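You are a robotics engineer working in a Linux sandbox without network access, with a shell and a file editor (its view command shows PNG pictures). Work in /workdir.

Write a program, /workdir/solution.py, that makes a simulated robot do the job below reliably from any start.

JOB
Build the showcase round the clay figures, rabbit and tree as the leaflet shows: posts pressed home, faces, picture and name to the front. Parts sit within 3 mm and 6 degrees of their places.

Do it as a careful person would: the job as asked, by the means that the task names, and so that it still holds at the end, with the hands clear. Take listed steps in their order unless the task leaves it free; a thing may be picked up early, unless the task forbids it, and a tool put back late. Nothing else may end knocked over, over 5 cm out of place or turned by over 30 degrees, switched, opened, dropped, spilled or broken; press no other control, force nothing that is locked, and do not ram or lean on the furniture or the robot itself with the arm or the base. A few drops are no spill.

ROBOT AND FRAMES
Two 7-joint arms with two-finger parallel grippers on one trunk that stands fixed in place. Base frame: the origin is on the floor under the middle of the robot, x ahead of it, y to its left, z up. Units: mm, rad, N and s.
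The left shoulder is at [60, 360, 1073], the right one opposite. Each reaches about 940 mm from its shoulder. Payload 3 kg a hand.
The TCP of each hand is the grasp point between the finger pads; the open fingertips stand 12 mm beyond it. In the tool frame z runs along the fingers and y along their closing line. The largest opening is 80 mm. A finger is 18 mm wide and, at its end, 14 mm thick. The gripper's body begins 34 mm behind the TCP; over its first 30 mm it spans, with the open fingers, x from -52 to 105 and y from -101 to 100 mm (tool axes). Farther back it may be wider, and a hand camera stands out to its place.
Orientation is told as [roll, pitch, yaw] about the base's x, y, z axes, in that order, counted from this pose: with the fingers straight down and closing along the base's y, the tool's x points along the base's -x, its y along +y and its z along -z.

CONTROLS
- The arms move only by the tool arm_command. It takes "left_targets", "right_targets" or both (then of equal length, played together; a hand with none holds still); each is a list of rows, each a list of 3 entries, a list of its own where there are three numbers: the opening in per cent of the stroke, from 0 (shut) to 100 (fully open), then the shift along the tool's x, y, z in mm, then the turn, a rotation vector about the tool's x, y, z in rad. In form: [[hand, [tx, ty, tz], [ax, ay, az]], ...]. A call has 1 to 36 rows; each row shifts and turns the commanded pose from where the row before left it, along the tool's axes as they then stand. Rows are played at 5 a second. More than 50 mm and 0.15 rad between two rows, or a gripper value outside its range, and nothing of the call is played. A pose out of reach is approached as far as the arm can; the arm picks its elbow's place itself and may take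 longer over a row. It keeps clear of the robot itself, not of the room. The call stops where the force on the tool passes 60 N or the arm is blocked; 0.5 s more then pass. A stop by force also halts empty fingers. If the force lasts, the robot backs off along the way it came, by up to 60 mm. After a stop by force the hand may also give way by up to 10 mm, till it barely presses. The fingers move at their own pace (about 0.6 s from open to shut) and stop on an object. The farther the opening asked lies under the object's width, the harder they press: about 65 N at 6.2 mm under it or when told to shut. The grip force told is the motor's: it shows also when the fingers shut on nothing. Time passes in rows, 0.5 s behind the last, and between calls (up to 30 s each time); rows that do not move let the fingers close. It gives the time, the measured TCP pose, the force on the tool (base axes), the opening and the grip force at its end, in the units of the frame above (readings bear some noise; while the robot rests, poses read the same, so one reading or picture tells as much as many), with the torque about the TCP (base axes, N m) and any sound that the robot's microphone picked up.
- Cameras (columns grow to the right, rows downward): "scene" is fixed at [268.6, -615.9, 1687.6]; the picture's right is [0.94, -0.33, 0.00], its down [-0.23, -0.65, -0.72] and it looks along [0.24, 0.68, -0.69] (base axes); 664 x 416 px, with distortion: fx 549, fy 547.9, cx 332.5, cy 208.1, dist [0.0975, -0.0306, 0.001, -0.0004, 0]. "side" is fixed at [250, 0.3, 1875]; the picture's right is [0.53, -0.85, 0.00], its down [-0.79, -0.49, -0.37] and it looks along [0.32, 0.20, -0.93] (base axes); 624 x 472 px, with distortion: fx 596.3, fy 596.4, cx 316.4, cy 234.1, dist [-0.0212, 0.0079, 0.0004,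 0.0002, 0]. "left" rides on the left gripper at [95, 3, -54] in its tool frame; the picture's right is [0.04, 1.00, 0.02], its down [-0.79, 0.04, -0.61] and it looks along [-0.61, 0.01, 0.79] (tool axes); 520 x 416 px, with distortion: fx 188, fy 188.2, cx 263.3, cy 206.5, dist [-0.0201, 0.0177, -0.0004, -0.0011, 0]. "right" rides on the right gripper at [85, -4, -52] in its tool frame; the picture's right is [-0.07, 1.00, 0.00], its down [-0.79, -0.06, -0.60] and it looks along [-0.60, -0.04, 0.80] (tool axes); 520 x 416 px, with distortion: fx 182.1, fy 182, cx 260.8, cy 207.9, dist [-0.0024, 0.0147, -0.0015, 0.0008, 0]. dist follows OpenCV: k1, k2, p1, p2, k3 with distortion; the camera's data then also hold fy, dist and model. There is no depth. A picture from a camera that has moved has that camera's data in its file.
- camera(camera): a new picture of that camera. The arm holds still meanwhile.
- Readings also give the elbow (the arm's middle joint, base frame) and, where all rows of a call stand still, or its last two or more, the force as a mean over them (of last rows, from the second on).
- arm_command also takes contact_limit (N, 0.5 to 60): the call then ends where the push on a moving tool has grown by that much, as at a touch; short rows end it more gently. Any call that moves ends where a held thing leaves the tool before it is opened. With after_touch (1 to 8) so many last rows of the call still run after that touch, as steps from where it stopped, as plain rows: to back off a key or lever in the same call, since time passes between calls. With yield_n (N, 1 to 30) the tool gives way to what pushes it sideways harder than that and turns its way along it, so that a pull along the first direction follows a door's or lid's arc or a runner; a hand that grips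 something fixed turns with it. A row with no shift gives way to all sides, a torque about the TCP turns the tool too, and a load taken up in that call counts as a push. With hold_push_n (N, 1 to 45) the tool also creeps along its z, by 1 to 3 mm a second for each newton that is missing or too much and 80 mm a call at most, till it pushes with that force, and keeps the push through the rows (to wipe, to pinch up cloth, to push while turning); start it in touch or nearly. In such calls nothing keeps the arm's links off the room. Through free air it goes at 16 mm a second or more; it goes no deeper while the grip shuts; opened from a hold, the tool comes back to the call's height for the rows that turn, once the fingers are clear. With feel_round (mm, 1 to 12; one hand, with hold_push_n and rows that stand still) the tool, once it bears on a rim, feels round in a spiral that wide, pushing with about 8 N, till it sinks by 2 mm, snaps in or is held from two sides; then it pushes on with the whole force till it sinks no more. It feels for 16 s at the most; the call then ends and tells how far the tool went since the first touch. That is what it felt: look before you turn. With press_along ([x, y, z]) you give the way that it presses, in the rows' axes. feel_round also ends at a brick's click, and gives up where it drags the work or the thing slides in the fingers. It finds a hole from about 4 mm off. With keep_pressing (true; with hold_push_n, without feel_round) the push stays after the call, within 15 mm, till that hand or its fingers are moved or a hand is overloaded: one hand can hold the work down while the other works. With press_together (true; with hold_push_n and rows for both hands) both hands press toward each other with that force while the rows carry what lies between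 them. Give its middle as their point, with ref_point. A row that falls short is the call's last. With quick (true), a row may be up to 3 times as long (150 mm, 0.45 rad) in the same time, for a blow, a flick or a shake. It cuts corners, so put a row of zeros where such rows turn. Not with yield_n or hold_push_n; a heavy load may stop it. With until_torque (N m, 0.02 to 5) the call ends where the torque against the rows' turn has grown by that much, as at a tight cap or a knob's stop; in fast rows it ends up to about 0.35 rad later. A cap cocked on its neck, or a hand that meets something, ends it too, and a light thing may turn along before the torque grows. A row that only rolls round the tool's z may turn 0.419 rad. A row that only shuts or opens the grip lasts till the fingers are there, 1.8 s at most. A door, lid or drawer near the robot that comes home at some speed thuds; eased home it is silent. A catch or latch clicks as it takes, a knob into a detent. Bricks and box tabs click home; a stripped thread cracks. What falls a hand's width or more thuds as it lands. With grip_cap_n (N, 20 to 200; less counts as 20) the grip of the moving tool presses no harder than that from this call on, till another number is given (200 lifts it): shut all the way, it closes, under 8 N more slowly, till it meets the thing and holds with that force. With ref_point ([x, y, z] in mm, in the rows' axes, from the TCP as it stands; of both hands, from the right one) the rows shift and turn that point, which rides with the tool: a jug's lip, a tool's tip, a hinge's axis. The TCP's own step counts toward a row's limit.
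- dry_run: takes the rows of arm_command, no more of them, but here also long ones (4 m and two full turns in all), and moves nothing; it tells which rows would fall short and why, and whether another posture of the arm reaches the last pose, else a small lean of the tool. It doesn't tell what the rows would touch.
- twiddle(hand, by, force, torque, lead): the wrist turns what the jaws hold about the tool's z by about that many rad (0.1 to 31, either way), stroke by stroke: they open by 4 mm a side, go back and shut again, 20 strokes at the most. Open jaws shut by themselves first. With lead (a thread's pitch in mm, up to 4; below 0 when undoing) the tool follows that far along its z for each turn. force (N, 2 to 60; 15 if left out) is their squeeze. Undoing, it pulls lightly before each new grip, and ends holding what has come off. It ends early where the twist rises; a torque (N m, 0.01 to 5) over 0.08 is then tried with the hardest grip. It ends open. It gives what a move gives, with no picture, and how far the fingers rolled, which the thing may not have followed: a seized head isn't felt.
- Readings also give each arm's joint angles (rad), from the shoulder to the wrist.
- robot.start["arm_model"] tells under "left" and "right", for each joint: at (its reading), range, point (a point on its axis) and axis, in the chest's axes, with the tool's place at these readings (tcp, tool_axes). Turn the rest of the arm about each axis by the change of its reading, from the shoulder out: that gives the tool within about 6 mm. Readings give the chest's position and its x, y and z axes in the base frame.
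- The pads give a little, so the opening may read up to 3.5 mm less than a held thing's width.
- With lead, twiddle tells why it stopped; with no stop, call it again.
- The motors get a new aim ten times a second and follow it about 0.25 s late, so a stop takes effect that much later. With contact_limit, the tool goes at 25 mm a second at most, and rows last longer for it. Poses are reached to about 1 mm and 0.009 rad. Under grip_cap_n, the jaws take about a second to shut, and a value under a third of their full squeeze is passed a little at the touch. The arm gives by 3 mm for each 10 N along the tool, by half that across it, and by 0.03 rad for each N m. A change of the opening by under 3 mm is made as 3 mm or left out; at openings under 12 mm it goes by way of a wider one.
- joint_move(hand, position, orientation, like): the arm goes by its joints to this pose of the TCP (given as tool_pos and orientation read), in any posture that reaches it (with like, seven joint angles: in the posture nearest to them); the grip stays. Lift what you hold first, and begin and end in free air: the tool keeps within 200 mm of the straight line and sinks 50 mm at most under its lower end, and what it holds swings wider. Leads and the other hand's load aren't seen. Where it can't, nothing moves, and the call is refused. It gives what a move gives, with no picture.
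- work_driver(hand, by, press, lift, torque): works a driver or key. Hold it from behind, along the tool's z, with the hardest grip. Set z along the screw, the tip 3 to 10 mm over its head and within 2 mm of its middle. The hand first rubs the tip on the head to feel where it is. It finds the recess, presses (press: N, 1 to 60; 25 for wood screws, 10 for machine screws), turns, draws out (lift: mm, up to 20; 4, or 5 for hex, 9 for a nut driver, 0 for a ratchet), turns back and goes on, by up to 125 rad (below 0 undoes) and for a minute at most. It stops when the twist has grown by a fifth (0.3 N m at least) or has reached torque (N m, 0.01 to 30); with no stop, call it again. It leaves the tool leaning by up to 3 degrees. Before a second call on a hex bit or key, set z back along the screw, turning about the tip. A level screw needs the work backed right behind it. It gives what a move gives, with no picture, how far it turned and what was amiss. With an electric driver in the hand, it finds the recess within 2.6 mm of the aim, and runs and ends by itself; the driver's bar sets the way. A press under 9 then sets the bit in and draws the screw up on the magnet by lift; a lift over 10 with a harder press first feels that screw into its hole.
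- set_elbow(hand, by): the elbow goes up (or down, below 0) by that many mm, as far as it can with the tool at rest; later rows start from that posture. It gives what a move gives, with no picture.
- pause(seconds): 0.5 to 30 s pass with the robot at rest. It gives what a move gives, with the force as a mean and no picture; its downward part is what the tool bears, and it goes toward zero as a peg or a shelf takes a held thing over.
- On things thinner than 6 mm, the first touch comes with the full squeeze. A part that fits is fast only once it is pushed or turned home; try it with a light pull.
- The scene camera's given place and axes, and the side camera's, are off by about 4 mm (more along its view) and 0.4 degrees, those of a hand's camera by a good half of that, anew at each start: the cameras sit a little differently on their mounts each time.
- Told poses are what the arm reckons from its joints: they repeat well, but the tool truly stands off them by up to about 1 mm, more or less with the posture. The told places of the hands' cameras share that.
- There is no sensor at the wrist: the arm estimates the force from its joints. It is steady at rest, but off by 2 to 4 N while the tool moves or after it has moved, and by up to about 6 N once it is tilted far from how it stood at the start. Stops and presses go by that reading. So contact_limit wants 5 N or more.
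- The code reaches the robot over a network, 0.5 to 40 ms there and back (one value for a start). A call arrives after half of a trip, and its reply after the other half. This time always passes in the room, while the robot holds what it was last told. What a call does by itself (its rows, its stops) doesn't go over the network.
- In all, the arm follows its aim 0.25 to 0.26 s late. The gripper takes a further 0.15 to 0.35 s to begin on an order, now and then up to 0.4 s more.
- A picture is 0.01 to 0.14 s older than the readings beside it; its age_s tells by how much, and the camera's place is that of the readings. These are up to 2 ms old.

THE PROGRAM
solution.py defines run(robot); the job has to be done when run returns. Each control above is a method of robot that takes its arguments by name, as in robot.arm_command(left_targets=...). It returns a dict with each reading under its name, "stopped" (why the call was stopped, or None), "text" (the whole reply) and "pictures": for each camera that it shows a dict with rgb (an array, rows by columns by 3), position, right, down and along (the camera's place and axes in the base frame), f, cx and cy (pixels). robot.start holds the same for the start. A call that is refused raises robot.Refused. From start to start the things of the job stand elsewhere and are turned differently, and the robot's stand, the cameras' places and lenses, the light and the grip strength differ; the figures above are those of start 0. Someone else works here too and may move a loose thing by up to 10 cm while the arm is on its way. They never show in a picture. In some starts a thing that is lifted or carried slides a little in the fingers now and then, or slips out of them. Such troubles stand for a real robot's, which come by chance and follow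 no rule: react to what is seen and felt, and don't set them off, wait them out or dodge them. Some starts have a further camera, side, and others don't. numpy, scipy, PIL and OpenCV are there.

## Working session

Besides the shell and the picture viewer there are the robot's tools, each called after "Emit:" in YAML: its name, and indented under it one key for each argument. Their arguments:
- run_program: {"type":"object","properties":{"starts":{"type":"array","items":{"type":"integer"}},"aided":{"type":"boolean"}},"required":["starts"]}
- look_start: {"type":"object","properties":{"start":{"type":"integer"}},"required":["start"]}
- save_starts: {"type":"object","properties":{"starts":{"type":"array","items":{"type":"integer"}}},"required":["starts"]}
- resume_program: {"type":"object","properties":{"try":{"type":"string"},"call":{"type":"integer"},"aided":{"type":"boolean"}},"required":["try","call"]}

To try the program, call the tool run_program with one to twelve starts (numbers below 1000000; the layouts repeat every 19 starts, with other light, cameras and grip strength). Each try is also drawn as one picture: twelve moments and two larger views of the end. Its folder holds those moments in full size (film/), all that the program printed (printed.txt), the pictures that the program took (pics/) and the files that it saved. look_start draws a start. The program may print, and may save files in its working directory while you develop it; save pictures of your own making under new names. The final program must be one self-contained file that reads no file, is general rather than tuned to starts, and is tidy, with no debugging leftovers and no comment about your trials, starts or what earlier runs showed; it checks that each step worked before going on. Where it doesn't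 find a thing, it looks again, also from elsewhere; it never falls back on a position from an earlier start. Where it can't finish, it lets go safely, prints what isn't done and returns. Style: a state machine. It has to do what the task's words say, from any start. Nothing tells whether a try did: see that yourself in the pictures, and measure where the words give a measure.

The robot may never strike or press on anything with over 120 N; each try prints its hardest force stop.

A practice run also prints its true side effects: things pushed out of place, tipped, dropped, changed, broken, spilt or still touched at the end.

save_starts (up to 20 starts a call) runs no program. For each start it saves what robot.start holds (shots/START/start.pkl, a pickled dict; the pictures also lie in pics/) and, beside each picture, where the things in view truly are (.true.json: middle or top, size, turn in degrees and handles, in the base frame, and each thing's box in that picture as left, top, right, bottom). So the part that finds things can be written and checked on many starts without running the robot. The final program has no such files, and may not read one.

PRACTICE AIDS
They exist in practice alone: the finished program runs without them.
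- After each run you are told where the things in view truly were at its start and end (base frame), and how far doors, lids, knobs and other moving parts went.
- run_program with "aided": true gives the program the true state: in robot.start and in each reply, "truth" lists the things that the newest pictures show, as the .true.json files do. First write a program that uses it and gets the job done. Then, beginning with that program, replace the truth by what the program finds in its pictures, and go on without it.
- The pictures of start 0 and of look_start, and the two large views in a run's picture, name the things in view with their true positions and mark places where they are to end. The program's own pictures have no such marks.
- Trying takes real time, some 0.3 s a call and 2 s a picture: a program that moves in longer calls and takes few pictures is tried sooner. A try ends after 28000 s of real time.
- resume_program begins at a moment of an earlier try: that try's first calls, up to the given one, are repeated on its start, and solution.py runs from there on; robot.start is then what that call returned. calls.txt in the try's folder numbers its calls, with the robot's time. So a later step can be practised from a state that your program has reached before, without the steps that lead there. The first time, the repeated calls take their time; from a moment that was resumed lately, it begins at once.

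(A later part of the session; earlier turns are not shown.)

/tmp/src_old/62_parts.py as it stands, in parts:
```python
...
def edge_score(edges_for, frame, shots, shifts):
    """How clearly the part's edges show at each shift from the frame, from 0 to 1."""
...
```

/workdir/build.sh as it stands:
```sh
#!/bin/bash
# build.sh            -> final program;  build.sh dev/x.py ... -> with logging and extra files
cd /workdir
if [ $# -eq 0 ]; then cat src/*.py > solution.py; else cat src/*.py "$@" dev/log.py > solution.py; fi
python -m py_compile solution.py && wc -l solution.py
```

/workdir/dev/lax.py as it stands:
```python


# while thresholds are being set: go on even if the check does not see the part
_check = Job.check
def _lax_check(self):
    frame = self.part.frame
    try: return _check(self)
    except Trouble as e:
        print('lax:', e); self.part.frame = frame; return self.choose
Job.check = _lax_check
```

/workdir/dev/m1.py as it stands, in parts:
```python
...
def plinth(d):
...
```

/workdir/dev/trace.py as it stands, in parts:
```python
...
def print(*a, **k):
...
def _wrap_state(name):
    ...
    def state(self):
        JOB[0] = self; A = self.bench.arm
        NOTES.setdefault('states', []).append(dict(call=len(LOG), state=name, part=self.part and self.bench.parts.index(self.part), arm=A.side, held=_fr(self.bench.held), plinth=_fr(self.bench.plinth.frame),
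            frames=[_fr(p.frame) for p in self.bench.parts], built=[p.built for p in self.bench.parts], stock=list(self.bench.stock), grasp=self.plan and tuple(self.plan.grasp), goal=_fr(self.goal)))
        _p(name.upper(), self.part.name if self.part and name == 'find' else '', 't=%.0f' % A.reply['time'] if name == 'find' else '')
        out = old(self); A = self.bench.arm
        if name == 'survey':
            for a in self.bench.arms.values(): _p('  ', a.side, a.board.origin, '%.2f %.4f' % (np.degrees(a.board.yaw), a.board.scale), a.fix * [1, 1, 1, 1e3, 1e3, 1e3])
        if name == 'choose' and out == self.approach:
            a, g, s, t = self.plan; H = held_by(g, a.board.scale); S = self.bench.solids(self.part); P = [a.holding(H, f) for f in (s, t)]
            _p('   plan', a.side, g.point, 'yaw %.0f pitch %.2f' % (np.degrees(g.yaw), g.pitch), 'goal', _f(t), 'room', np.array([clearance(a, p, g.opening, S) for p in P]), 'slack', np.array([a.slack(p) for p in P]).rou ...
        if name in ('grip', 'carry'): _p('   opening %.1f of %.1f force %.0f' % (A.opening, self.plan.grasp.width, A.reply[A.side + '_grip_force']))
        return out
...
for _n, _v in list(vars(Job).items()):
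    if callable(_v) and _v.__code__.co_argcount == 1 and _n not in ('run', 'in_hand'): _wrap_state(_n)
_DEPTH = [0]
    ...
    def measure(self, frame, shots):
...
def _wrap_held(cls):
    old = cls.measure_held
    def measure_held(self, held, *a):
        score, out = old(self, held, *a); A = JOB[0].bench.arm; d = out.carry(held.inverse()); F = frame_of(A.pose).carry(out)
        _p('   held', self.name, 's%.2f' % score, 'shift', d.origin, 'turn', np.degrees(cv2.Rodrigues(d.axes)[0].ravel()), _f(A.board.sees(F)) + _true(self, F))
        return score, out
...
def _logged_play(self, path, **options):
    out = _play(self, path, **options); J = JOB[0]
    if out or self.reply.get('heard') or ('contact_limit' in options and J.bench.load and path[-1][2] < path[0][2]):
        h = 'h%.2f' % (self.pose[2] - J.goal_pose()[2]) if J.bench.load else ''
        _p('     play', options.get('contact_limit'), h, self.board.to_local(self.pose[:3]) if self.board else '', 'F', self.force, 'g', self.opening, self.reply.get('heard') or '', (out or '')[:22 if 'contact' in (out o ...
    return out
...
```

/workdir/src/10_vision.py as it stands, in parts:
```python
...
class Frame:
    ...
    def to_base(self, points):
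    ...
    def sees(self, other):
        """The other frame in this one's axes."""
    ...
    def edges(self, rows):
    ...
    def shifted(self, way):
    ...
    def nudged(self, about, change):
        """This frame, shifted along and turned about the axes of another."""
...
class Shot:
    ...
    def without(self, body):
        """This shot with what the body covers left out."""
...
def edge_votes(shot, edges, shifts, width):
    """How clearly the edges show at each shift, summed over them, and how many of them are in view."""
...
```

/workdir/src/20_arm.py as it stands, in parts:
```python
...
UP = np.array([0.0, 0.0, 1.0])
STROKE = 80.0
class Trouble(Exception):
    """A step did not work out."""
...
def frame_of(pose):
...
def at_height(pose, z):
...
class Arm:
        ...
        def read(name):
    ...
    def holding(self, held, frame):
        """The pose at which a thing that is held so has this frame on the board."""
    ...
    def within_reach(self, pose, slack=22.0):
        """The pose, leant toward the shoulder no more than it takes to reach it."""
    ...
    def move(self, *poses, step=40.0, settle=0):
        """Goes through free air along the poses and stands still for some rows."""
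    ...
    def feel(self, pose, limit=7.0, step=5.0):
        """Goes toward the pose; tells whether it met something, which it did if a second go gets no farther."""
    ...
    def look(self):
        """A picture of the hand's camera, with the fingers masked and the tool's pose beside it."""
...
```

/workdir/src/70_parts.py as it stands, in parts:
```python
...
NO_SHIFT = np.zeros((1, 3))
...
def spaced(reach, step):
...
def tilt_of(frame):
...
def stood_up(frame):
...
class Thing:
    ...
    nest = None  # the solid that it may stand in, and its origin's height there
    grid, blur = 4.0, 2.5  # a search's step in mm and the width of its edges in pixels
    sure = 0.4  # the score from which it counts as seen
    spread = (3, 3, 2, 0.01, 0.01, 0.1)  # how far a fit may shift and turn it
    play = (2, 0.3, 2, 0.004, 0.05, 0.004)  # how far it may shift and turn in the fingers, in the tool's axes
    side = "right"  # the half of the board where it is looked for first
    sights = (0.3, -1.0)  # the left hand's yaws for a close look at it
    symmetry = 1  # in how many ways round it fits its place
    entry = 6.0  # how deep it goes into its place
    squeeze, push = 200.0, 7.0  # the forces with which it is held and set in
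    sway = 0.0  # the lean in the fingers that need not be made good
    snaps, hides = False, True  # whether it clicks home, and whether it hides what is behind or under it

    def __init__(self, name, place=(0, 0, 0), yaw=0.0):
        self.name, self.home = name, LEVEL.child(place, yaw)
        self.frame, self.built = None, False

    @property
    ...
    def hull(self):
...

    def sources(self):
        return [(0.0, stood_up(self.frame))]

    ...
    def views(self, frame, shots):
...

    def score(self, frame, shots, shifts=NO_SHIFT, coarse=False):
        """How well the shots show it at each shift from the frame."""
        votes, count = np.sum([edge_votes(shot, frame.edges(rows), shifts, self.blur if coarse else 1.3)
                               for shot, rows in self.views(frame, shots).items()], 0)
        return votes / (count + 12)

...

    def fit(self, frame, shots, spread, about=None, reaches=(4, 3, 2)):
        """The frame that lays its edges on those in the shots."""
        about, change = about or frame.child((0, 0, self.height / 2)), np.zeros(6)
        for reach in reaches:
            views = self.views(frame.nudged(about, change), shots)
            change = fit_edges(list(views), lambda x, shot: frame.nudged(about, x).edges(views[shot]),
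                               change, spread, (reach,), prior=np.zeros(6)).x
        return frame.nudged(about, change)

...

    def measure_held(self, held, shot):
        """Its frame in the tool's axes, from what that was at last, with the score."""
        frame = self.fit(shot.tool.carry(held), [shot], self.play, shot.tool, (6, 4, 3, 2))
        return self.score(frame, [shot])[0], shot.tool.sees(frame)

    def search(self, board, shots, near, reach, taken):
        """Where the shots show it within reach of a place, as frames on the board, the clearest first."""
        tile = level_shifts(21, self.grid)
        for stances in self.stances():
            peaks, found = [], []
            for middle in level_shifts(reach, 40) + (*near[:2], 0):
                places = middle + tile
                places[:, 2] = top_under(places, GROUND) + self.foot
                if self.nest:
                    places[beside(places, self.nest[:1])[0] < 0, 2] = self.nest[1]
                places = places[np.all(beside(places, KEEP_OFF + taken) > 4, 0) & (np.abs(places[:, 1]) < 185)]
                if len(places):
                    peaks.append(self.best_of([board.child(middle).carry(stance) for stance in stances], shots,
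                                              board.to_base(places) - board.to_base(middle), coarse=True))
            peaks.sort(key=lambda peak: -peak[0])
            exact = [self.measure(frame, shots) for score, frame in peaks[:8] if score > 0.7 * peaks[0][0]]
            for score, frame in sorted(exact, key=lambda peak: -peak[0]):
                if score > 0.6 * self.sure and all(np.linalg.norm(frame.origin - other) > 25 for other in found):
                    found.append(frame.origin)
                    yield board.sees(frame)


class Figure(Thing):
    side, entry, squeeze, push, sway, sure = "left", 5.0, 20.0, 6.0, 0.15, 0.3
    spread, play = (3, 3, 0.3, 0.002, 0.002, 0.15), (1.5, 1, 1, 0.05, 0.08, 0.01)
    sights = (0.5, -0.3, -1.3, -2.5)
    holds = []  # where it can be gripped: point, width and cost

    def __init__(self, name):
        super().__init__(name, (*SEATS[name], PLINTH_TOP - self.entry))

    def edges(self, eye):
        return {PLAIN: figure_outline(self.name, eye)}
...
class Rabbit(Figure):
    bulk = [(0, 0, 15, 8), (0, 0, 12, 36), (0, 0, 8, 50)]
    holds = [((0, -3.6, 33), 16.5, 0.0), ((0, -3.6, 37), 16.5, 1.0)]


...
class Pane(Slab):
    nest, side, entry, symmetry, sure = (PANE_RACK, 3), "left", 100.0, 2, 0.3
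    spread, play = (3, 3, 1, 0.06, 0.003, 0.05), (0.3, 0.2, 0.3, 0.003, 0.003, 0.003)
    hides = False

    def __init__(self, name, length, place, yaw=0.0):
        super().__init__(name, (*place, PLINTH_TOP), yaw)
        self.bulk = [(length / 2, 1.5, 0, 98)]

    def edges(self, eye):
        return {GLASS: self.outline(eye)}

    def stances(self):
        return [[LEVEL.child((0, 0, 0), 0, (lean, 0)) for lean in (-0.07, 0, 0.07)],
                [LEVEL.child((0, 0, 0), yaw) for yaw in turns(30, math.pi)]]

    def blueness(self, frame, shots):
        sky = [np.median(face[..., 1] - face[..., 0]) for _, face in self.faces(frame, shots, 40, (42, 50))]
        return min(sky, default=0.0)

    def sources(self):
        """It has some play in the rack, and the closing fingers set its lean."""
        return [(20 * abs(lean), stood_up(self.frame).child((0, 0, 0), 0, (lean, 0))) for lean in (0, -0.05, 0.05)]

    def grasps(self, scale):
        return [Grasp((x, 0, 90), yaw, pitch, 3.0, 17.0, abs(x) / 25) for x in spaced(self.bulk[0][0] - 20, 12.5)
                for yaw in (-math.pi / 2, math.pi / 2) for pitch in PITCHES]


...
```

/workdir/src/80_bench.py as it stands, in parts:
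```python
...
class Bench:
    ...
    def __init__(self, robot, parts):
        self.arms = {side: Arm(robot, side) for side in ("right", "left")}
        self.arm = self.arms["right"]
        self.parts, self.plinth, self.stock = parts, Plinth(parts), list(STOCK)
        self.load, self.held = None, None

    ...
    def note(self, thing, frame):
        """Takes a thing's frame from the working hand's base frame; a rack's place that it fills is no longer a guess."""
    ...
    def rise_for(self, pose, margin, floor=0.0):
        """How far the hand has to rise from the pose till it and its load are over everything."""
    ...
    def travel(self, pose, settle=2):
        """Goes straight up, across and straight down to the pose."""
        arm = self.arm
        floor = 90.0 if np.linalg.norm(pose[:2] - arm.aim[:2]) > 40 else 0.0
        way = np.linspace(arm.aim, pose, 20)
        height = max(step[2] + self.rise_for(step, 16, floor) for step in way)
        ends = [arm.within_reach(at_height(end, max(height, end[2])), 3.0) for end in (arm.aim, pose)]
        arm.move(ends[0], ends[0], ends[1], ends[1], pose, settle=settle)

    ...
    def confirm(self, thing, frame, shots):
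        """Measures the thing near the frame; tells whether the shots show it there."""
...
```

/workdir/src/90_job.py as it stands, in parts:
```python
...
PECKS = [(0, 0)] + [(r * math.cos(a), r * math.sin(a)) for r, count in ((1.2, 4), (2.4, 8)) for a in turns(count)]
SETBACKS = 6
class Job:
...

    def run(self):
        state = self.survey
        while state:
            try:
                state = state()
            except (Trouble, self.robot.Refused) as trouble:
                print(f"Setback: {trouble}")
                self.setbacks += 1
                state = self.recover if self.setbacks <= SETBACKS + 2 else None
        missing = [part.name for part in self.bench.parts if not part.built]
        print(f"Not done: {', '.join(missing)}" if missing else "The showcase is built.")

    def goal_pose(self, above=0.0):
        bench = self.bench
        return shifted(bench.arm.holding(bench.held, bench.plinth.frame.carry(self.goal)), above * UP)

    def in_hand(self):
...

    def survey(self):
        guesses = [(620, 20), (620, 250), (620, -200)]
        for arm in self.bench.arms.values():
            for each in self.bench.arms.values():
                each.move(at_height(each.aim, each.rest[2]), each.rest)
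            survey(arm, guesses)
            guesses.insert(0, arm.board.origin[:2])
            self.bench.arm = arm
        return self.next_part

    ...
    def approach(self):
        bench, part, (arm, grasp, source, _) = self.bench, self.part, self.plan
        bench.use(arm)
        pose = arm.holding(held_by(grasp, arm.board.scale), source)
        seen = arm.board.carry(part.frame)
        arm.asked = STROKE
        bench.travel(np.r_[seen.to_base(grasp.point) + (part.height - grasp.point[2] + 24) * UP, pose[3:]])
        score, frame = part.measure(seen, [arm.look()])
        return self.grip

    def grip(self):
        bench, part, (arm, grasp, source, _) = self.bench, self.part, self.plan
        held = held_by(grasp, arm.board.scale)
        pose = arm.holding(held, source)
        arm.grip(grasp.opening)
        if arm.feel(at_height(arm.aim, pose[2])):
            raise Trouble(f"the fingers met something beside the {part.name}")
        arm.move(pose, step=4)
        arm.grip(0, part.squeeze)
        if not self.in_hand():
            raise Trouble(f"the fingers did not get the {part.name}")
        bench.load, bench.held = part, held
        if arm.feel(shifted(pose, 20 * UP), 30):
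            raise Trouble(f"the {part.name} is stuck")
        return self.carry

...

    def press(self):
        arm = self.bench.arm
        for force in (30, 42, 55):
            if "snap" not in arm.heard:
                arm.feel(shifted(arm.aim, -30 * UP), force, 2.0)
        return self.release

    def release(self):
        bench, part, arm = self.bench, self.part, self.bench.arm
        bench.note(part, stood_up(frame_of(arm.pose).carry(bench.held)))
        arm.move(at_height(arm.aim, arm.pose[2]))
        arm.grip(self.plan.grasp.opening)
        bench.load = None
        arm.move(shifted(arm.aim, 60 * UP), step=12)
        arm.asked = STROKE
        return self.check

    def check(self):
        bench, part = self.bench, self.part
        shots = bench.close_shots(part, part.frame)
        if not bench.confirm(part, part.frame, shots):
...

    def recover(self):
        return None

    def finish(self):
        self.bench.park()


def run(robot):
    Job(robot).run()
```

View /workdir/v/a.png

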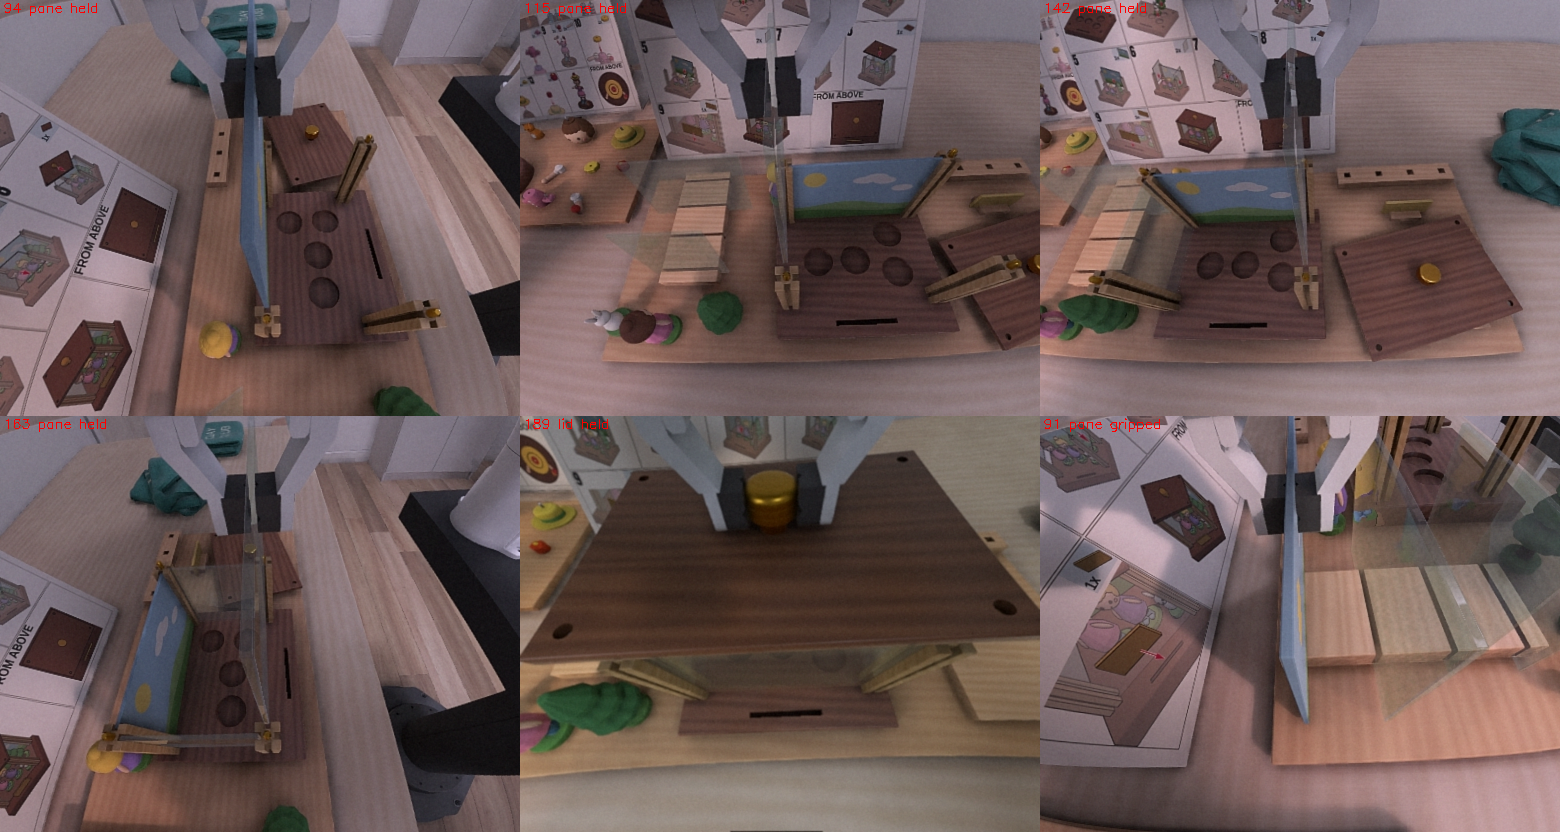

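```bash
cd /workdir && cat > dev/ed.py <<'EOF'
def sub(f,a,b,n=1):
    s=open(f).read(); assert a in s,(f,a); open(f,'w').write(s.replace(a,b,n))
def between(f,a,b,new):
    s=open(f).read(); i=s.index(a); j=s.index(b,i) if b else len(s); open(f,'w').write(s[:i]+new+s[j:])
import glob
V,A,PL,SU,PN,FI,PA,BE,JO=[sorted(glob.glob(f'/workdir/src/{n}_*.py'))[0] for n in (10,20,30,40,50,60,70,80,90)]
EOF
python - <<'EOF'
exec(open('/workdir/dev/ed.py').read())
sub(PA,'''holds = [((0, -3.6, 33), 16.5, 0.0), ((0, -3.6, 37), 16.5, 1.0)]''','''holds = [((0, 0.3, 21.5), 20.0, -1.0), ((0, -3.6, 36), 15.5, 2.0)]''')
sub(PA,"(1.5, 1, 1, 0.05, 0.08, 0.01)","(1.5, 1, 1, 0.05, 0.08, 0.04)")
between(PA,'    def score(self, frame, shots, shifts=NO_SHIFT, coarse=False):\n        """How','    def fit(self','''    def edge_score(self, frame, shots, shifts=NO_SHIFT, coarse=False):
        votes, count = np.sum([edge_votes(shot, frame.edges(rows), shifts, self.blur if coarse else 1.3)
                               for shot, rows in self.views(frame, shots).items()], 0)
        return votes / (count + 12)

    def score(self, frame, shots, shifts=NO_SHIFT, coarse=False):
        """How well the shots show it at each shift from the frame."""
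        return self.edge_score(frame, shots, shifts, coarse)

    def best_of(self, frames, shots, shifts, coarse=False, judge=None):
        scores = np.array([(judge or self.score)(frame, shots, shifts, coarse) for frame in frames])
        which, where = np.unravel_index(np.argmax(scores), scores.shape)
        return scores[which, where], frames[which].shifted(shifts[where])

''')
between(PA,'    def measure_held','    def search','''    def measure_held(self, held, shot):
        """Its frame in the tool's axes; it is taken to have slid only where that fits the picture clearly better."""
        frame = shot.tool.carry(held)
        swung = [frame.nudged(shot.tool, np.array([0, 0, 0, 0, swing, 0])) for swing in spaced(0.2, 0.025)]
        slid = self.best_of(swung, [shot], np.outer(np.arange(-4, 32), -UP), judge=self.edge_score)[1]
        fits = [self.fit(start, [shot], self.play, shot.tool, (5, 3, 2)) for start in (frame, slid)]
        scores = [self.edge_score(fit, [shot])[0] for fit in fits]
        return max(scores), shot.tool.sees(fits[int(scores[1] > scores[0] + 0.06)])

''')
sub(PA,'''    def sources(self):
        """It has some play''','''    def measure_held(self, held, shot):
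        """The hand's camera sees it only edge on."""
        return 0.0, held

    def sources(self):
        """It has some play''')
sub(PA,"    spread, play = (3, 3, 1, 0.06, 0.003, 0.05), (0.3, 0.2, 0.3, 0.003, 0.003, 0.003)\n","    spread, give = (3, 3, 1, 0.06, 0.003, 0.05), 16.0\n")
sub(PA,"    entry = 6.0  # how deep it goes into its place\n","    entry, give = 6.0, 3.0  # how deep it goes into its place, and how much of that may seem to be missing\n")
sub(BE,"self.rise_for(step, 16, floor) for step in way)","self.rise_for(step, 16, floor) for step in way) + (14 if self.load else 0)")
between(JO,'    def run(self):','    def goal_pose','''    def run(self):
        state = self.survey
        while state:
            try:
                state = state()
            except (Trouble, self.robot.Refused) as trouble:
                print(f"Setback: {trouble}")
                self.setbacks += 1
                state = self.recover if self.setbacks < SETBACKS + 4 else None
        missing = [part.name for part in self.bench.parts if not part.built]
        print(f"Not done: {', '.join(missing)}" if missing else "The showcase is built.")

''')
between(JO,'    def survey(self):','    def survey(self):','''    def look_at_load(self):
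        """Measures how the part sits in the fingers; gives the picture and how far the part has slid."""
        bench, part = self.bench, self.part
        if not self.in_hand():
            raise Trouble(f"the {part.name} slipped out of the fingers")
        shot, before = bench.arm.look(), bench.held
        frame = shot.tool.carry(part.measure_held(before, shot)[1])
        bench.held = shot.tool.sees(stood_up(frame) if tilt_of(frame) < part.sway else frame)
        slide = frame.to_base(self.plan.grasp.point) - shot.tool.origin
        return shot.without(frame.to_base(part.hull())), np.linalg.norm(slide)

    def set_in(self, pose, entry):
        """Lowers the part to the pose, trying a little aside where it lands on a rim; tells whether it got there."""
        part, arm = self.part, self.bench.arm
        arm.heard = ""
        arm.move(at_height(pose, arm.aim[2]), step=10, settle=1)
        arm.feel(shifted(pose, (entry + 4) * UP))
        for aside in PECKS:
            aim = shifted(pose, arm.board.axes @ (*aside, 0))
            if any(aside):
                arm.move(shifted(arm.aim, 4 * UP), at_height(aim, arm.aim[2] + 4), step=10, settle=1)
            arm.feel(shifted(aim, -0.4 * part.push * UP), part.push, 2.0)
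            if not self.in_hand():
                raise Trouble(f"the {part.name} slipped out of the fingers")
            if arm.pose[2] - pose[2] < min(part.give, 0.6 * entry) or "snap" in arm.heard:
                return True
        return False

    def let_go(self):
        arm = self.bench.arm
        arm.move(at_height(arm.aim, arm.pose[2]))
        arm.grip(max(arm.opening, self.plan.grasp.opening if self.plan else 0))
        self.bench.load = None
        arm.move(arm.within_reach(shifted(arm.aim, 60 * UP), 3.0), step=12)

''')
sub(JO,'''        score, frame = part.measure(seen, [arm.look()])
''','''        if not isinstance(part, Pane):
            shot = arm.look()
            score, frame = part.measure(seen, [shot])
            if score < 0.6 * part.sure or np.any(np.abs((frame.origin - seen.origin) @ shot.tool.axes) > (8, 3, 8)):
                raise Trouble(f"the {part.name} has been moved")
''')
between(JO,'''        if arm.feel(shifted(pose, 20 * UP), 30):''','    def press','''        return self.lift

    def lift(self):
        arm = self.bench.arm
        if arm.feel(shifted(arm.aim, 40 * UP), 30):
            raise Trouble(f"the {self.part.name} is stuck")
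        arm.move(arm.aim, settle=1)
        if self.look_at_load()[1] > 7:
            raise Trouble(f"the {self.part.name} has slid in the fingers")
        return self.carry

    def carry(self):
        self.bench.travel(self.goal_pose(self.part.entry * self.bench.arm.board.scale + 26))
        return self.align

    def align(self):
        bench = self.bench
        bench.confirm(bench.plinth, bench.plinth.frame, [self.look_at_load()[0]])
        return self.insert

    def insert(self):
        if not self.set_in(self.goal_pose(), self.part.entry * self.bench.arm.board.scale):
            raise Trouble(f"the {self.part.name} did not go in")
        return self.press if self.part.snaps else self.release

''')
between(JO,'    def release','    def check','''    def release(self):
        bench = self.bench
        bench.note(self.part, stood_up(frame_of(bench.arm.pose).carry(bench.held)))
        self.let_go()
        return self.check

''')
between(JO,'    def recover','    def finish','''    def recover(self):
        """Takes a part that is still in the hand back to where it came from, and starts on it anew."""
        bench, arm = self.bench, self.bench.arm
        if not all(each.board for each in bench.arms.values()):
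            return self.survey if self.setbacks < 3 else None
        if bench.load and self.in_hand():
            if self.setbacks <= SETBACKS:
                pose = arm.holding(bench.held, self.plan.source)
                bench.travel(shifted(pose, 40 * UP))
                self.set_in(pose, 11.0)
            else:
                arm.feel(at_height(arm.aim, arm.board.origin[2]))
        self.let_go()
        return self.next_part if self.setbacks < SETBACKS else self.finish

''')
sub(BE,'''        arm = self.arm
        pose = view_pose''','''        arm = self.arm
        arm.asked = STROKE
        pose = view_pose''')
sub('/workdir/dev/trace.py',"('run', 'in_hand')","('run', 'in_hand', 'look_at_load', 'let_go')")
sub('/workdir/dev/trace.py',"(out or '')[:22 if 'contact' in (out or '') else 200]","(out or '')[:17 if 'as much as was asked' in (out or '') else 200]")
sub('/workdir/dev/trace.py',"in ('grip', 'carry')","in ('grip', 'lift', 'carry')")
EOF
./build.sh dev/lax.py dev/trace.py
```

```text
1659 solution.py
```

Emit:
run_program:
  starts: [15,9,12,2]
  aided: true

```text
start 15: the program ran to its end; ended at 1060 s after 539 calls; force stops 0; side effects: none; picture: runs/014_start15/film.png
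truly, at the start (base frame, mm): pink clay figure middle [508.0, 121.0, 785.0], turned 100.0 degrees; purple clay figure middle [675.0, -19.0, 785.0], turned 125.0 degrees; green clay tree middle [519.0, 51.0, 787.0], turned -171.0 degrees; white clay rabbit middle [519.0, 181.0, 770.0], turned 150.0 degrees; painted blue backdrop middle [713.0, 92.0, 798.0], turned -93.0 degrees; wide clear pane middle [667.0, 94.0, 798.0], turned -93.0 degrees; narrow clear pane middle [621.0, 97.0, 798.0], turned -93.0 degrees; narrow clear pane middle [575.0, 99.0, 798.0], turned -93.0 degrees; showcase lid middle [533.0, -305.0, 768.0], turned -80.0 degrees; gold name plate middle [627.0, -314.0, 761.0], turned 87.0 degrees; grooved corner post middle [692.0, -245.0, 809.0], turned -91.0 degrees; grooved corner post middle [689.0, -292.0, 809.0], turned -1.0 degrees; grooved corner post middle [687.0, -339.0, 809.0], turned 87.0 degrees; grooved corner post middle [684.0, -386.0, 809.0], turned 87.0 degrees; apple doll arm middle [698.0, 308.0, 754.0], turned -93.0 degrees; red hat flower middle [771.0, 253.0, 750.0], turned -93.0 degrees
truly, at the end (base frame, mm): pink clay figure middle [566.0, -57.0, 803.0], turned -93.0 degrees; purple clay figure middle [564.0, -100.0, 803.0], turned -93.0 degrees; green clay tree middle [591.0, -146.0, 805.0], turned 176.0 degrees; white clay rabbit middle [545.0, -145.0, 787.0], turned -94.0 degrees; painted blue backdrop middle [623.0, -104.0, 817.0], turned -93.0 degrees; wide clear pane middle [521.0, -98.0, 817.0], turned -93.0 degrees; narrow clear pane middle [576.0, -24.0, 817.0], turned -3.0 degrees; narrow clear pane middle [568.0, -178.0, 817.0], turned -3.0 degrees; showcase lid middle [573.0, -101.0, 882.0], turned -93.0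 degrees; gold name plate middle [498.0, -97.0, 773.0], turned -93.0 degrees; grooved corner post middle [525.0, -21.0, 817.0], turned 177.0 degrees; grooved corner post middle [516.0, -175.0, 817.0], turned -93.0 degrees; grooved corner post middle [619.0, -180.0, 817.0], turned 87.0 degrees; grooved corner post middle [627.0, -27.0, 817.0], turned 87.0 degrees
lax: the narrow pane is not where it was put
lax: the narrow pane is not where it was put
The showcase is built.
cpu 62 calls 539 shots 162

start 9: the program ran to its end; ended at 1748 s after 897 calls; force stops 26, the hardest at 66 N; side effects: none; picture: runs/014_start9/film.png
truly, at the start (base frame, mm): pink clay figure middle [445.0, 333.0, 788.0], turned 170.0 degrees; purple clay figure middle [451.0, 404.0, 788.0], turned 81.0 degrees; green clay tree middle [483.0, 294.0, 790.0], turned 68.0 degrees; white clay rabbit middle [646.0, 299.0, 774.0], turned 21.0 degrees; painted blue backdrop middle [639.0, 390.0, 799.0], turned -77.0 degrees; wide clear pane middle [598.0, 381.0, 799.0], turned -77.0 degrees; narrow clear pane middle [558.0, 371.0, 799.0], turned -77.0 degrees; narrow clear pane middle [517.0, 362.0, 799.0], turned -77.0 degrees; showcase lid middle [573.0, -10.0, 772.0], turned 10.0 degrees; gold name plate middle [666.0, 17.0, 766.0], turned 103.0 degrees; grooved corner post middle [706.0, 92.0, 809.0], turned 103.0 degrees; grooved corner post middle [715.0, 51.0, 809.0], turned 103.0 degrees; grooved corner post middle [725.0, 10.0, 809.0], turned 111.0 degrees; grooved corner post middle [734.0, -32.0, 809.0], turned 103.0 degrees; oblong showcase plinth middle [556.0, 186.0, 761.0], turned -77.0 degrees; showcase work board middle [584.0, 187.0, 753.0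], turned -77.0 degrees
truly, at the end (base frame, mm): pink clay figure middle [554.0, 192.0, 803.0], turned -85.0 degrees; purple clay figure middle [557.0, 154.0, 803.0], turned -77.0 degrees; green clay tree middle [589.0, 117.0, 805.0], turned 130.0 degrees; white clay rabbit middle [547.0, 112.0, 790.0], turned -78.0 degrees; painted blue backdrop middle [641.0, 393.0, 799.0], turned -77.0 degrees; wide clear pane middle [601.0, 383.0, 799.0], turned -77.0 degrees; narrow clear pane middle [560.0, 374.0, 799.0], turned -77.0 degrees; narrow clear pane middle [520.0, 364.0, 799.0], turned -77.0 degrees; showcase lid middle [574.0, -7.0, 772.0], turned 10.0 degrees; gold name plate middle [668.0, 19.0, 766.0], turned 103.0 degrees; grooved corner post middle [604.0, 228.0, 817.0], turned 95.0 degrees; grooved corner post middle [512.0, 220.0, 817.0], turned -174.0 degrees; grooved corner post middle [617.0, 90.0, 817.0], turned 95.0 degrees; grooved corner post middle [525.0, 82.0, 817.0], turned 6.0 degrees; apple doll arm middle [571.0, 617.0, 761.0], turned -77.0 degrees; pink doll bodice middle [566.0, 695.0, 765.0], turned -77.0 degrees
Setback: the rabbit has slid in the fingers
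Setback: the post has slid in the fingers
Setback: the post has slid in the fingers
Setback: the right arm did not get there (it fell short)
Setback: the right arm did not get there (it fell short)
Setback: the right arm did not get there (it fell short)
Setback: the fingers met something beside the post
Setback: the right arm did not get there (it fell short)
Setback: the right arm did not get there (it fell short)
Not done: post, backdrop, narrow pane, narrow pane, wide pane, lid, name plate
cpu 70 calls 897 shots 217

start 12: the program ran to its end; ended at 5786 s after 2882 calls; force stops 0; side effects: none; picture: runs/014_start12/film.png
truly, at the start (base frame, mm): pink clay figure middle [821.0, -93.0, 793.0], turned -5.0 degrees; purple clay figure middle [691.0, 47.0, 793.0], turned 172.0 degrees; green clay tree middle [676.0, -13.0, 796.0], turned 155.0 degrees; white clay rabbit middle [672.0, 94.0, 779.0], turned -109.0 degrees; painted blue backdrop middle [822.0, 24.0, 805.0], turned -100.0 degrees; wide clear pane middle [864.0, 17.0, 805.0], turned -100.0 degrees; narrow clear pane middle [779.0, 32.0, 805.0], turned -100.0 degrees; narrow clear pane middle [737.0, 40.0, 805.0], turned -100.0 degrees; showcase lid middle [625.0, -343.0, 777.0], turned -80.0 degrees; gold name plate middle [736.0, -347.0, 771.0], turned 80.0 degrees; grooved corner post middle [805.0, -292.0, 816.0], turned -102.0 degrees; grooved corner post middle [797.0, -335.0, 816.0], turned 80.0 degrees; grooved corner post middle [789.0, -378.0, 816.0], turned 80.0 degrees; grooved corner post middle [781.0, -421.0, 816.0], turned 80.0 degrees; apple doll arm middle [887.0, 247.0, 766.0], turned -100.0 degrees; pink doll bodice middle [914.0, 320.0, 770.0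], turned -100.0 degrees
truly, at the end (base frame, mm): pink clay figure middle [715.0, -104.0, 810.0], turned -100.0 degrees; purple clay figure middle [708.0, -144.0, 810.0], turned -101.0 degrees; green clay tree middle [728.0, -190.0, 812.0], turned 126.0 degrees; white clay rabbit middle [685.0, -182.0, 796.0], turned -102.0 degrees; painted blue backdrop middle [761.0, -154.0, 823.0], turned -101.0 degrees; wide clear pane middle [668.0, -135.0, 823.0], turned -101.0 degrees; narrow clear pane middle [728.0, -75.0, 823.0], turned -11.0 degrees; narrow clear pane middle [702.0, -215.0, 823.0], turned 169.0 degrees; showcase lid middle [715.0, -145.0, 884.0], turned -101.0 degrees; gold name plate middle [601.0, -345.0, 767.0], turned -102.0 degrees; grooved corner post middle [748.0, -224.0, 823.0], turned -101.0 degrees; grooved corner post middle [655.0, -206.0, 823.0], turned -11.0 degrees; grooved corner post middle [681.0, -66.0, 823.0], turned -11.0 degrees; grooved corner post middle [775.0, -84.0, 823.0], turned 80.0 degrees
lax: the narrow pane is not where it was put
lax: the narrow pane is not where it was put
Setback: the right arm did not get there (it fell short)
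Setback: the right arm did not get there (stopped in row 7 (right hand): the held thing left the tool; the commanded pose is now the measured one)
Setback: the name plate was not found
Setback: the name plate was not found
Setback: the name plate was not found
Setback: the name plate was not found
Setback: the name plate was not found
Not done: name plate
cpu 319 calls 2882 shots 938

start 2: the program ran to its end; ended at 1950 s after 947 calls; force stops 1, the hardest at 73 N; side effects: none; picture: runs/014_start2/film.png
truly, at the start (base frame, mm): pink clay figure middle [626.0, 174.0, 803.0], turned -98.0 degrees; purple clay figure middle [736.0, -48.0, 803.0], turned -7.0 degrees; green clay tree middle [570.0, 86.0, 805.0], turned -29.0 degrees; white clay rabbit middle [578.0, 140.0, 788.0], turned -27.0 degrees; painted blue backdrop middle [741.0, 109.0, 816.0], turned -102.0 degrees; wide clear pane middle [786.0, 100.0, 816.0], turned -102.0 degrees; narrow clear pane middle [696.0, 119.0, 816.0], turned -102.0 degrees; narrow clear pane middle [650.0, 128.0, 816.0], turned -102.0 degrees; showcase lid middle [511.0, -272.0, 785.0], turned 98.0 degrees; gold name plate middle [638.0, -289.0, 779.0], turned 78.0 degrees; grooved corner post middle [713.0, -232.0, 827.0], turned 79.0 degrees; grooved corner post middle [704.0, -278.0, 827.0], turned 85.0 degrees; grooved corner post middle [694.0, -324.0, 827.0], turned -94.0 degrees; grooved corner post middle [684.0, -371.0, 827.0], turned 78.0 degrees; oblong showcase plinth middle [606.0, -67.0, 774.0], turned -102.0 degrees; showcase work board middle [636.0, -79.0, 764.0], turned -102.0 degrees
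truly, at the end (base frame, mm): pink clay figure middle [713.0, -69.0, 822.0], turned -99.0 degrees; purple clay figure middle [725.0, -120.0, 821.0], turned -100.0 degrees; green clay tree middle [747.0, -169.0, 823.0], turned -61.0 degrees; white clay rabbit middle [702.0, -161.0, 805.0], turned -99.0 degrees; painted blue backdrop middle [783.0, -130.0, 835.0], turned -99.0 degrees; wide clear pane middle [682.0, -114.0, 835.0], turned -99.0 degrees; narrow clear pane middle [719.0, -197.0, 835.0], turned -9.0 degrees; narrow clear pane middle [745.0, -45.0, 835.0], turned -9.0 degrees; showcase lid middle [733.0, -120.0, 901.0], turned 81.0 degrees; gold name plate middle [638.0, -289.0, 779.0], turned 78.0 degrees; grooved corner post middle [695.0, -37.0, 835.0], turned 171.0 degrees; grooved corner post middle [669.0, -189.0, 835.0], turned -10.0 degrees; grooved corner post middle [771.0, -206.0, 835.0], turned -100.0 degrees; grooved corner post middle [796.0, -54.0, 835.0], turned 81.0 degrees; teal t-shirt middle [677.0, -589.0, 772.0], its own corners (two of the hem, then the upper outer ends) [[624.0, -601.0, 753.0], [683.0, -584.0, 752.0], [697.0, -656.0, 751.0], [659.0, -467.0, 751.0]], the middle of its top edge [729.0, -564.0, 752.0], 22% lying open
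Setback: the rabbit did not go in
lax: the narrow pane is not where it was put
lax: the narrow pane is not where it was put
lax: the wide pane is not where it was put
lax: the lid is not where it was put
Setback: the lid has been moved
Setback: the lid was not found
Setback: the lid was not found
Setback: the right arm did not get there (it fell short)
Setback: the right arm did not get there (it fell short)
Setback: the right arm did not get there (stopped in row 15 (right hand): the force on the tool passed its limit at 73 N (the readings are from after the stop); the commanded pose is now the measured one)
Not done: lid, name plate
cpu 149 calls 947 shots 307
```

```bash
cd /workdir; cat > dev/tr.sh <<'EOF'
#!/bin/bash
# tr.sh START FROM TO [grep -v pattern]
d=$(ls -d /workdir/runs/*_start$1 | tail -1); [ -d /workdir/runs/$1 ] && d=/workdir/runs/$1
awk -v a=$2 -v b=$3 '{n=substr($1,2)+0; if(n>=a&&n<=b) print}' $d/trace.txt | grep -v -E "^#[0-9]+ (CHOOSE|NEXT_PART|CARRY|INSERT|RELEASE|GRIP|LIFT|ALIGN|APPROACH|CHECK|PRESS)|${4:-xxxx}" | sed -e 's/  */ /g' -e 's/stopped in row/stop/' | cut -c1-150
EOF
chmod +x dev/tr.sh; grep -E 'plinth|!!|FIND' runs/014_start2/trace.txt | sed -e 's/  */ /g' | cut -c1-120 | head -70
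```

```text
#28 FIND rabbit t=55
#51 measure plinth 1 s0.62 (0.3 0.3 0.3) y0.0 t0.0 d0.5 | true (-0.4 0.0 0.0) y-0 t0
#91 !! Setback: the rabbit did not go in
#99 FIND rabbit t=176
#123 measure plinth 1 s0.69 (-1.1 -1.1 0.3) y-0.1 t0.0 d2.0 | true (-1.1 -0.9 -0.6) y-0 t0
#157 measure plinth 4 s0.77 (-1.1 -1.2 0.0) y-0.3 t0.0 d0.4 | true (-1.1 -0.9 -0.6) y-0 t0
#168 measure plinth 1 s0.67 (-0.8 -2.2 0.1) y-0.6 t0.0 d1.1 | true (-0.9 -1.8 -0.6) y-1 t0
#201 measure plinth 4 s0.77 (-1.5 -2.4 -0.0) y-0.7 t0.0 d0.7 | true (-0.7 -2.8 -0.6) y-1 t0
#212 measure plinth 1 s0.68 (-1.4 -3.3 -0.1) y-0.8 t0.0 d0.9 | true (-0.7 -2.8 -0.6) y-1 t0
#227 measure plinth 4 s0.77 (-1.3 -3.6 -0.1) y-1.1 t0.1 d0.4 | true (-0.5 -3.7 -0.6) y-1 t0
#238 measure plinth 1 s0.68 (-1.0 -3.5 0.1) y-1.0 t0.1 d0.4 | true (-0.5 -3.7 -0.6) y-1 t0
#252 measure plinth 4 s0.77 (-1.2 -3.7 0.1) y-1.0 t0.1 d0.3 | true (-0.5 -3.7 -0.6) y-1 t0
#252 FIND tree t=445
#272 measure plinth 1 s0.68 (-1.0 -3.2 0.2) y-1.1 t0.1 d0.6 | true (-0.8 -3.0 0.0) y-1 t0
#283 measure plinth 2 s0.74 (-0.9 -3.2 0.1) y-1.1 t0.1 d0.2 | true (-0.8 -3.0 0.0) y-1 t0
#294 measure plinth 1 s0.68 (-1.0 -3.0 0.3) y-1.1 t0.1 d0.4 | true (-0.8 -3.0 0.0) y-1 t0
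#304 measure plinth 2 s0.74 (-0.7 -3.1 0.3) y-1.1 t0.1 d0.3 | true (-0.8 -3.0 0.0) y-1 t0
#304 FIND pink figure t=542
#327 measure plinth 1 s0.70 (-0.9 -3.1 0.2) y-1.1 t0.1 d0.2 | true (-0.8 -3.0 0.0) y-1 t0
#341 measure plinth 4 s0.78 (-0.9 -3.3 0.2) y-1.1 t0.1 d0.2 | true (-0.8 -3.0 0.0) y-1 t0
#341 FIND purple figure t=613
#365 measure plinth 1 s0.71 (-1.4 -3.3 0.1) y-1.0 t0.1 d0.5 | true (-0.5 -3.7 -0.6) y-1 t0
#380 measure plinth 4 s0.82 (-1.2 -3.5 0.1) y-1.0 t0.1 d0.3 | true (-0.5 -3.7 -0.6) y-1 t0
#380 FIND post t=694
#399 measure plinth 1 s0.65 (-1.0 -3.6 0.0) y-1.0 t0.1 d0.2 | true (-0.5 -3.7 -0.6) y-1 t0
#411 measure plinth 2 s0.75 (-0.6 -2.8 0.1) y-1.0 t0.1 d1.0 | true (-0.7 -2.8 -0.6) y-1 t0
#411 FIND post t=758
#430 measure plinth 1 s0.69 (-0.7 -3.2 0.1) y-1.1 t0.1 d0.5 | true (-0.7 -2.8 -0.6) y-1 t0
#443 measure plinth 2 s0.69 (-0.3 -1.6 0.3) y-0.9 t0.1 d1.7 | true (0.1 -1.6 -0.6) y-1 t0
#443 FIND post t=818
#462 measure plinth 1 s0.67 (-0.6 -1.3 0.3) y-0.8 t0.0 d0.5 | true (0.1 -1.6 -0.6) y-1 t0
#474 measure plinth 2 s0.69 (-0.6 -1.2 0.1) y-1.1 t0.0 d0.2 | true (0.1 -1.6 -0.6) y-1 t0
#474 FIND post t=880
#493 measure plinth 1 s0.68 (-0.4 -1.5 0.3) y-1.0 t0.0 d0.4 | true (0.1 -1.6 -0.6) y-1 t0
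#504 measure plinth 2 s0.66 (-0.3 -2.0 0.4) y-1.0 t0.0 d0.5 | true (0.1 -1.6 -0.6) y-1 t0
#504 FIND backdrop t=933
#525 measure plinth 1 s0.58 (-0.5 -1.2 0.3) y-1.3 t0.0 d0.8 | true (-0.2 -0.9 0.0) y-1 t0
#538 measure plinth 3 s0.64 (-0.3 -1.5 -0.6) y-1.1 t0.0 d0.9 | true (-0.2 -0.9 0.0) y-1 t0
#538 FIND narrow pane t=1006
#558 measure plinth 1 s0.54 (-0.6 -1.2 -0.8) y-1.2 t0.0 d0.5 | true (-0.2 -0.9 0.0) y-1 t0
#571 !! lax: the narrow pane is not where it was put
#571 FIND narrow pane t=1072
#591 measure plinth 1 s0.57 (0.2 -1.1 -1.0) y-1.1 t0.0 d0.9 | true (-0.2 -0.9 0.0) y-1 t0
#604 !! lax: the narrow pane is not where it was put
#604 FIND wide pane t=1138
#624 measure plinth 1 s0.34 (1.9 -0.4 -1.2) y-1.2 t0.0 d1.9 | true (-0.2 -0.9 0.0) y-1 t0
#637 !! lax: the wide pane is not where it was put
#637 FIND lid t=1205
#657 measure plinth 1 s0.16 (1.1 -0.5 -1.4) y-1.7 t0.0 d0.9 | true (1.2 -2.4 -0.6) y-1 t0
#668 !! lax: the lid is not where it was put
#670 !! Setback: the lid has been moved
#673 FIND lid t=1272
#786 !! Setback: the lid was not found
#789 FIND lid t=1556
#911 !! Setback: the lid was not found
#914 FIND lid t=1868
#932 !! Setback: the right arm did not get there (it fell short)
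#935 !! Setback: the right arm did not get there (it fell short)
#938 FIND lid t=1926
#943 !! Setback: the right arm did not get there (stopped in row 15 (right hand): the force on the tool passed its limit
#947 !! Not done: lid, name plate
#947 !! cpu 149 calls 947 shots 307
```

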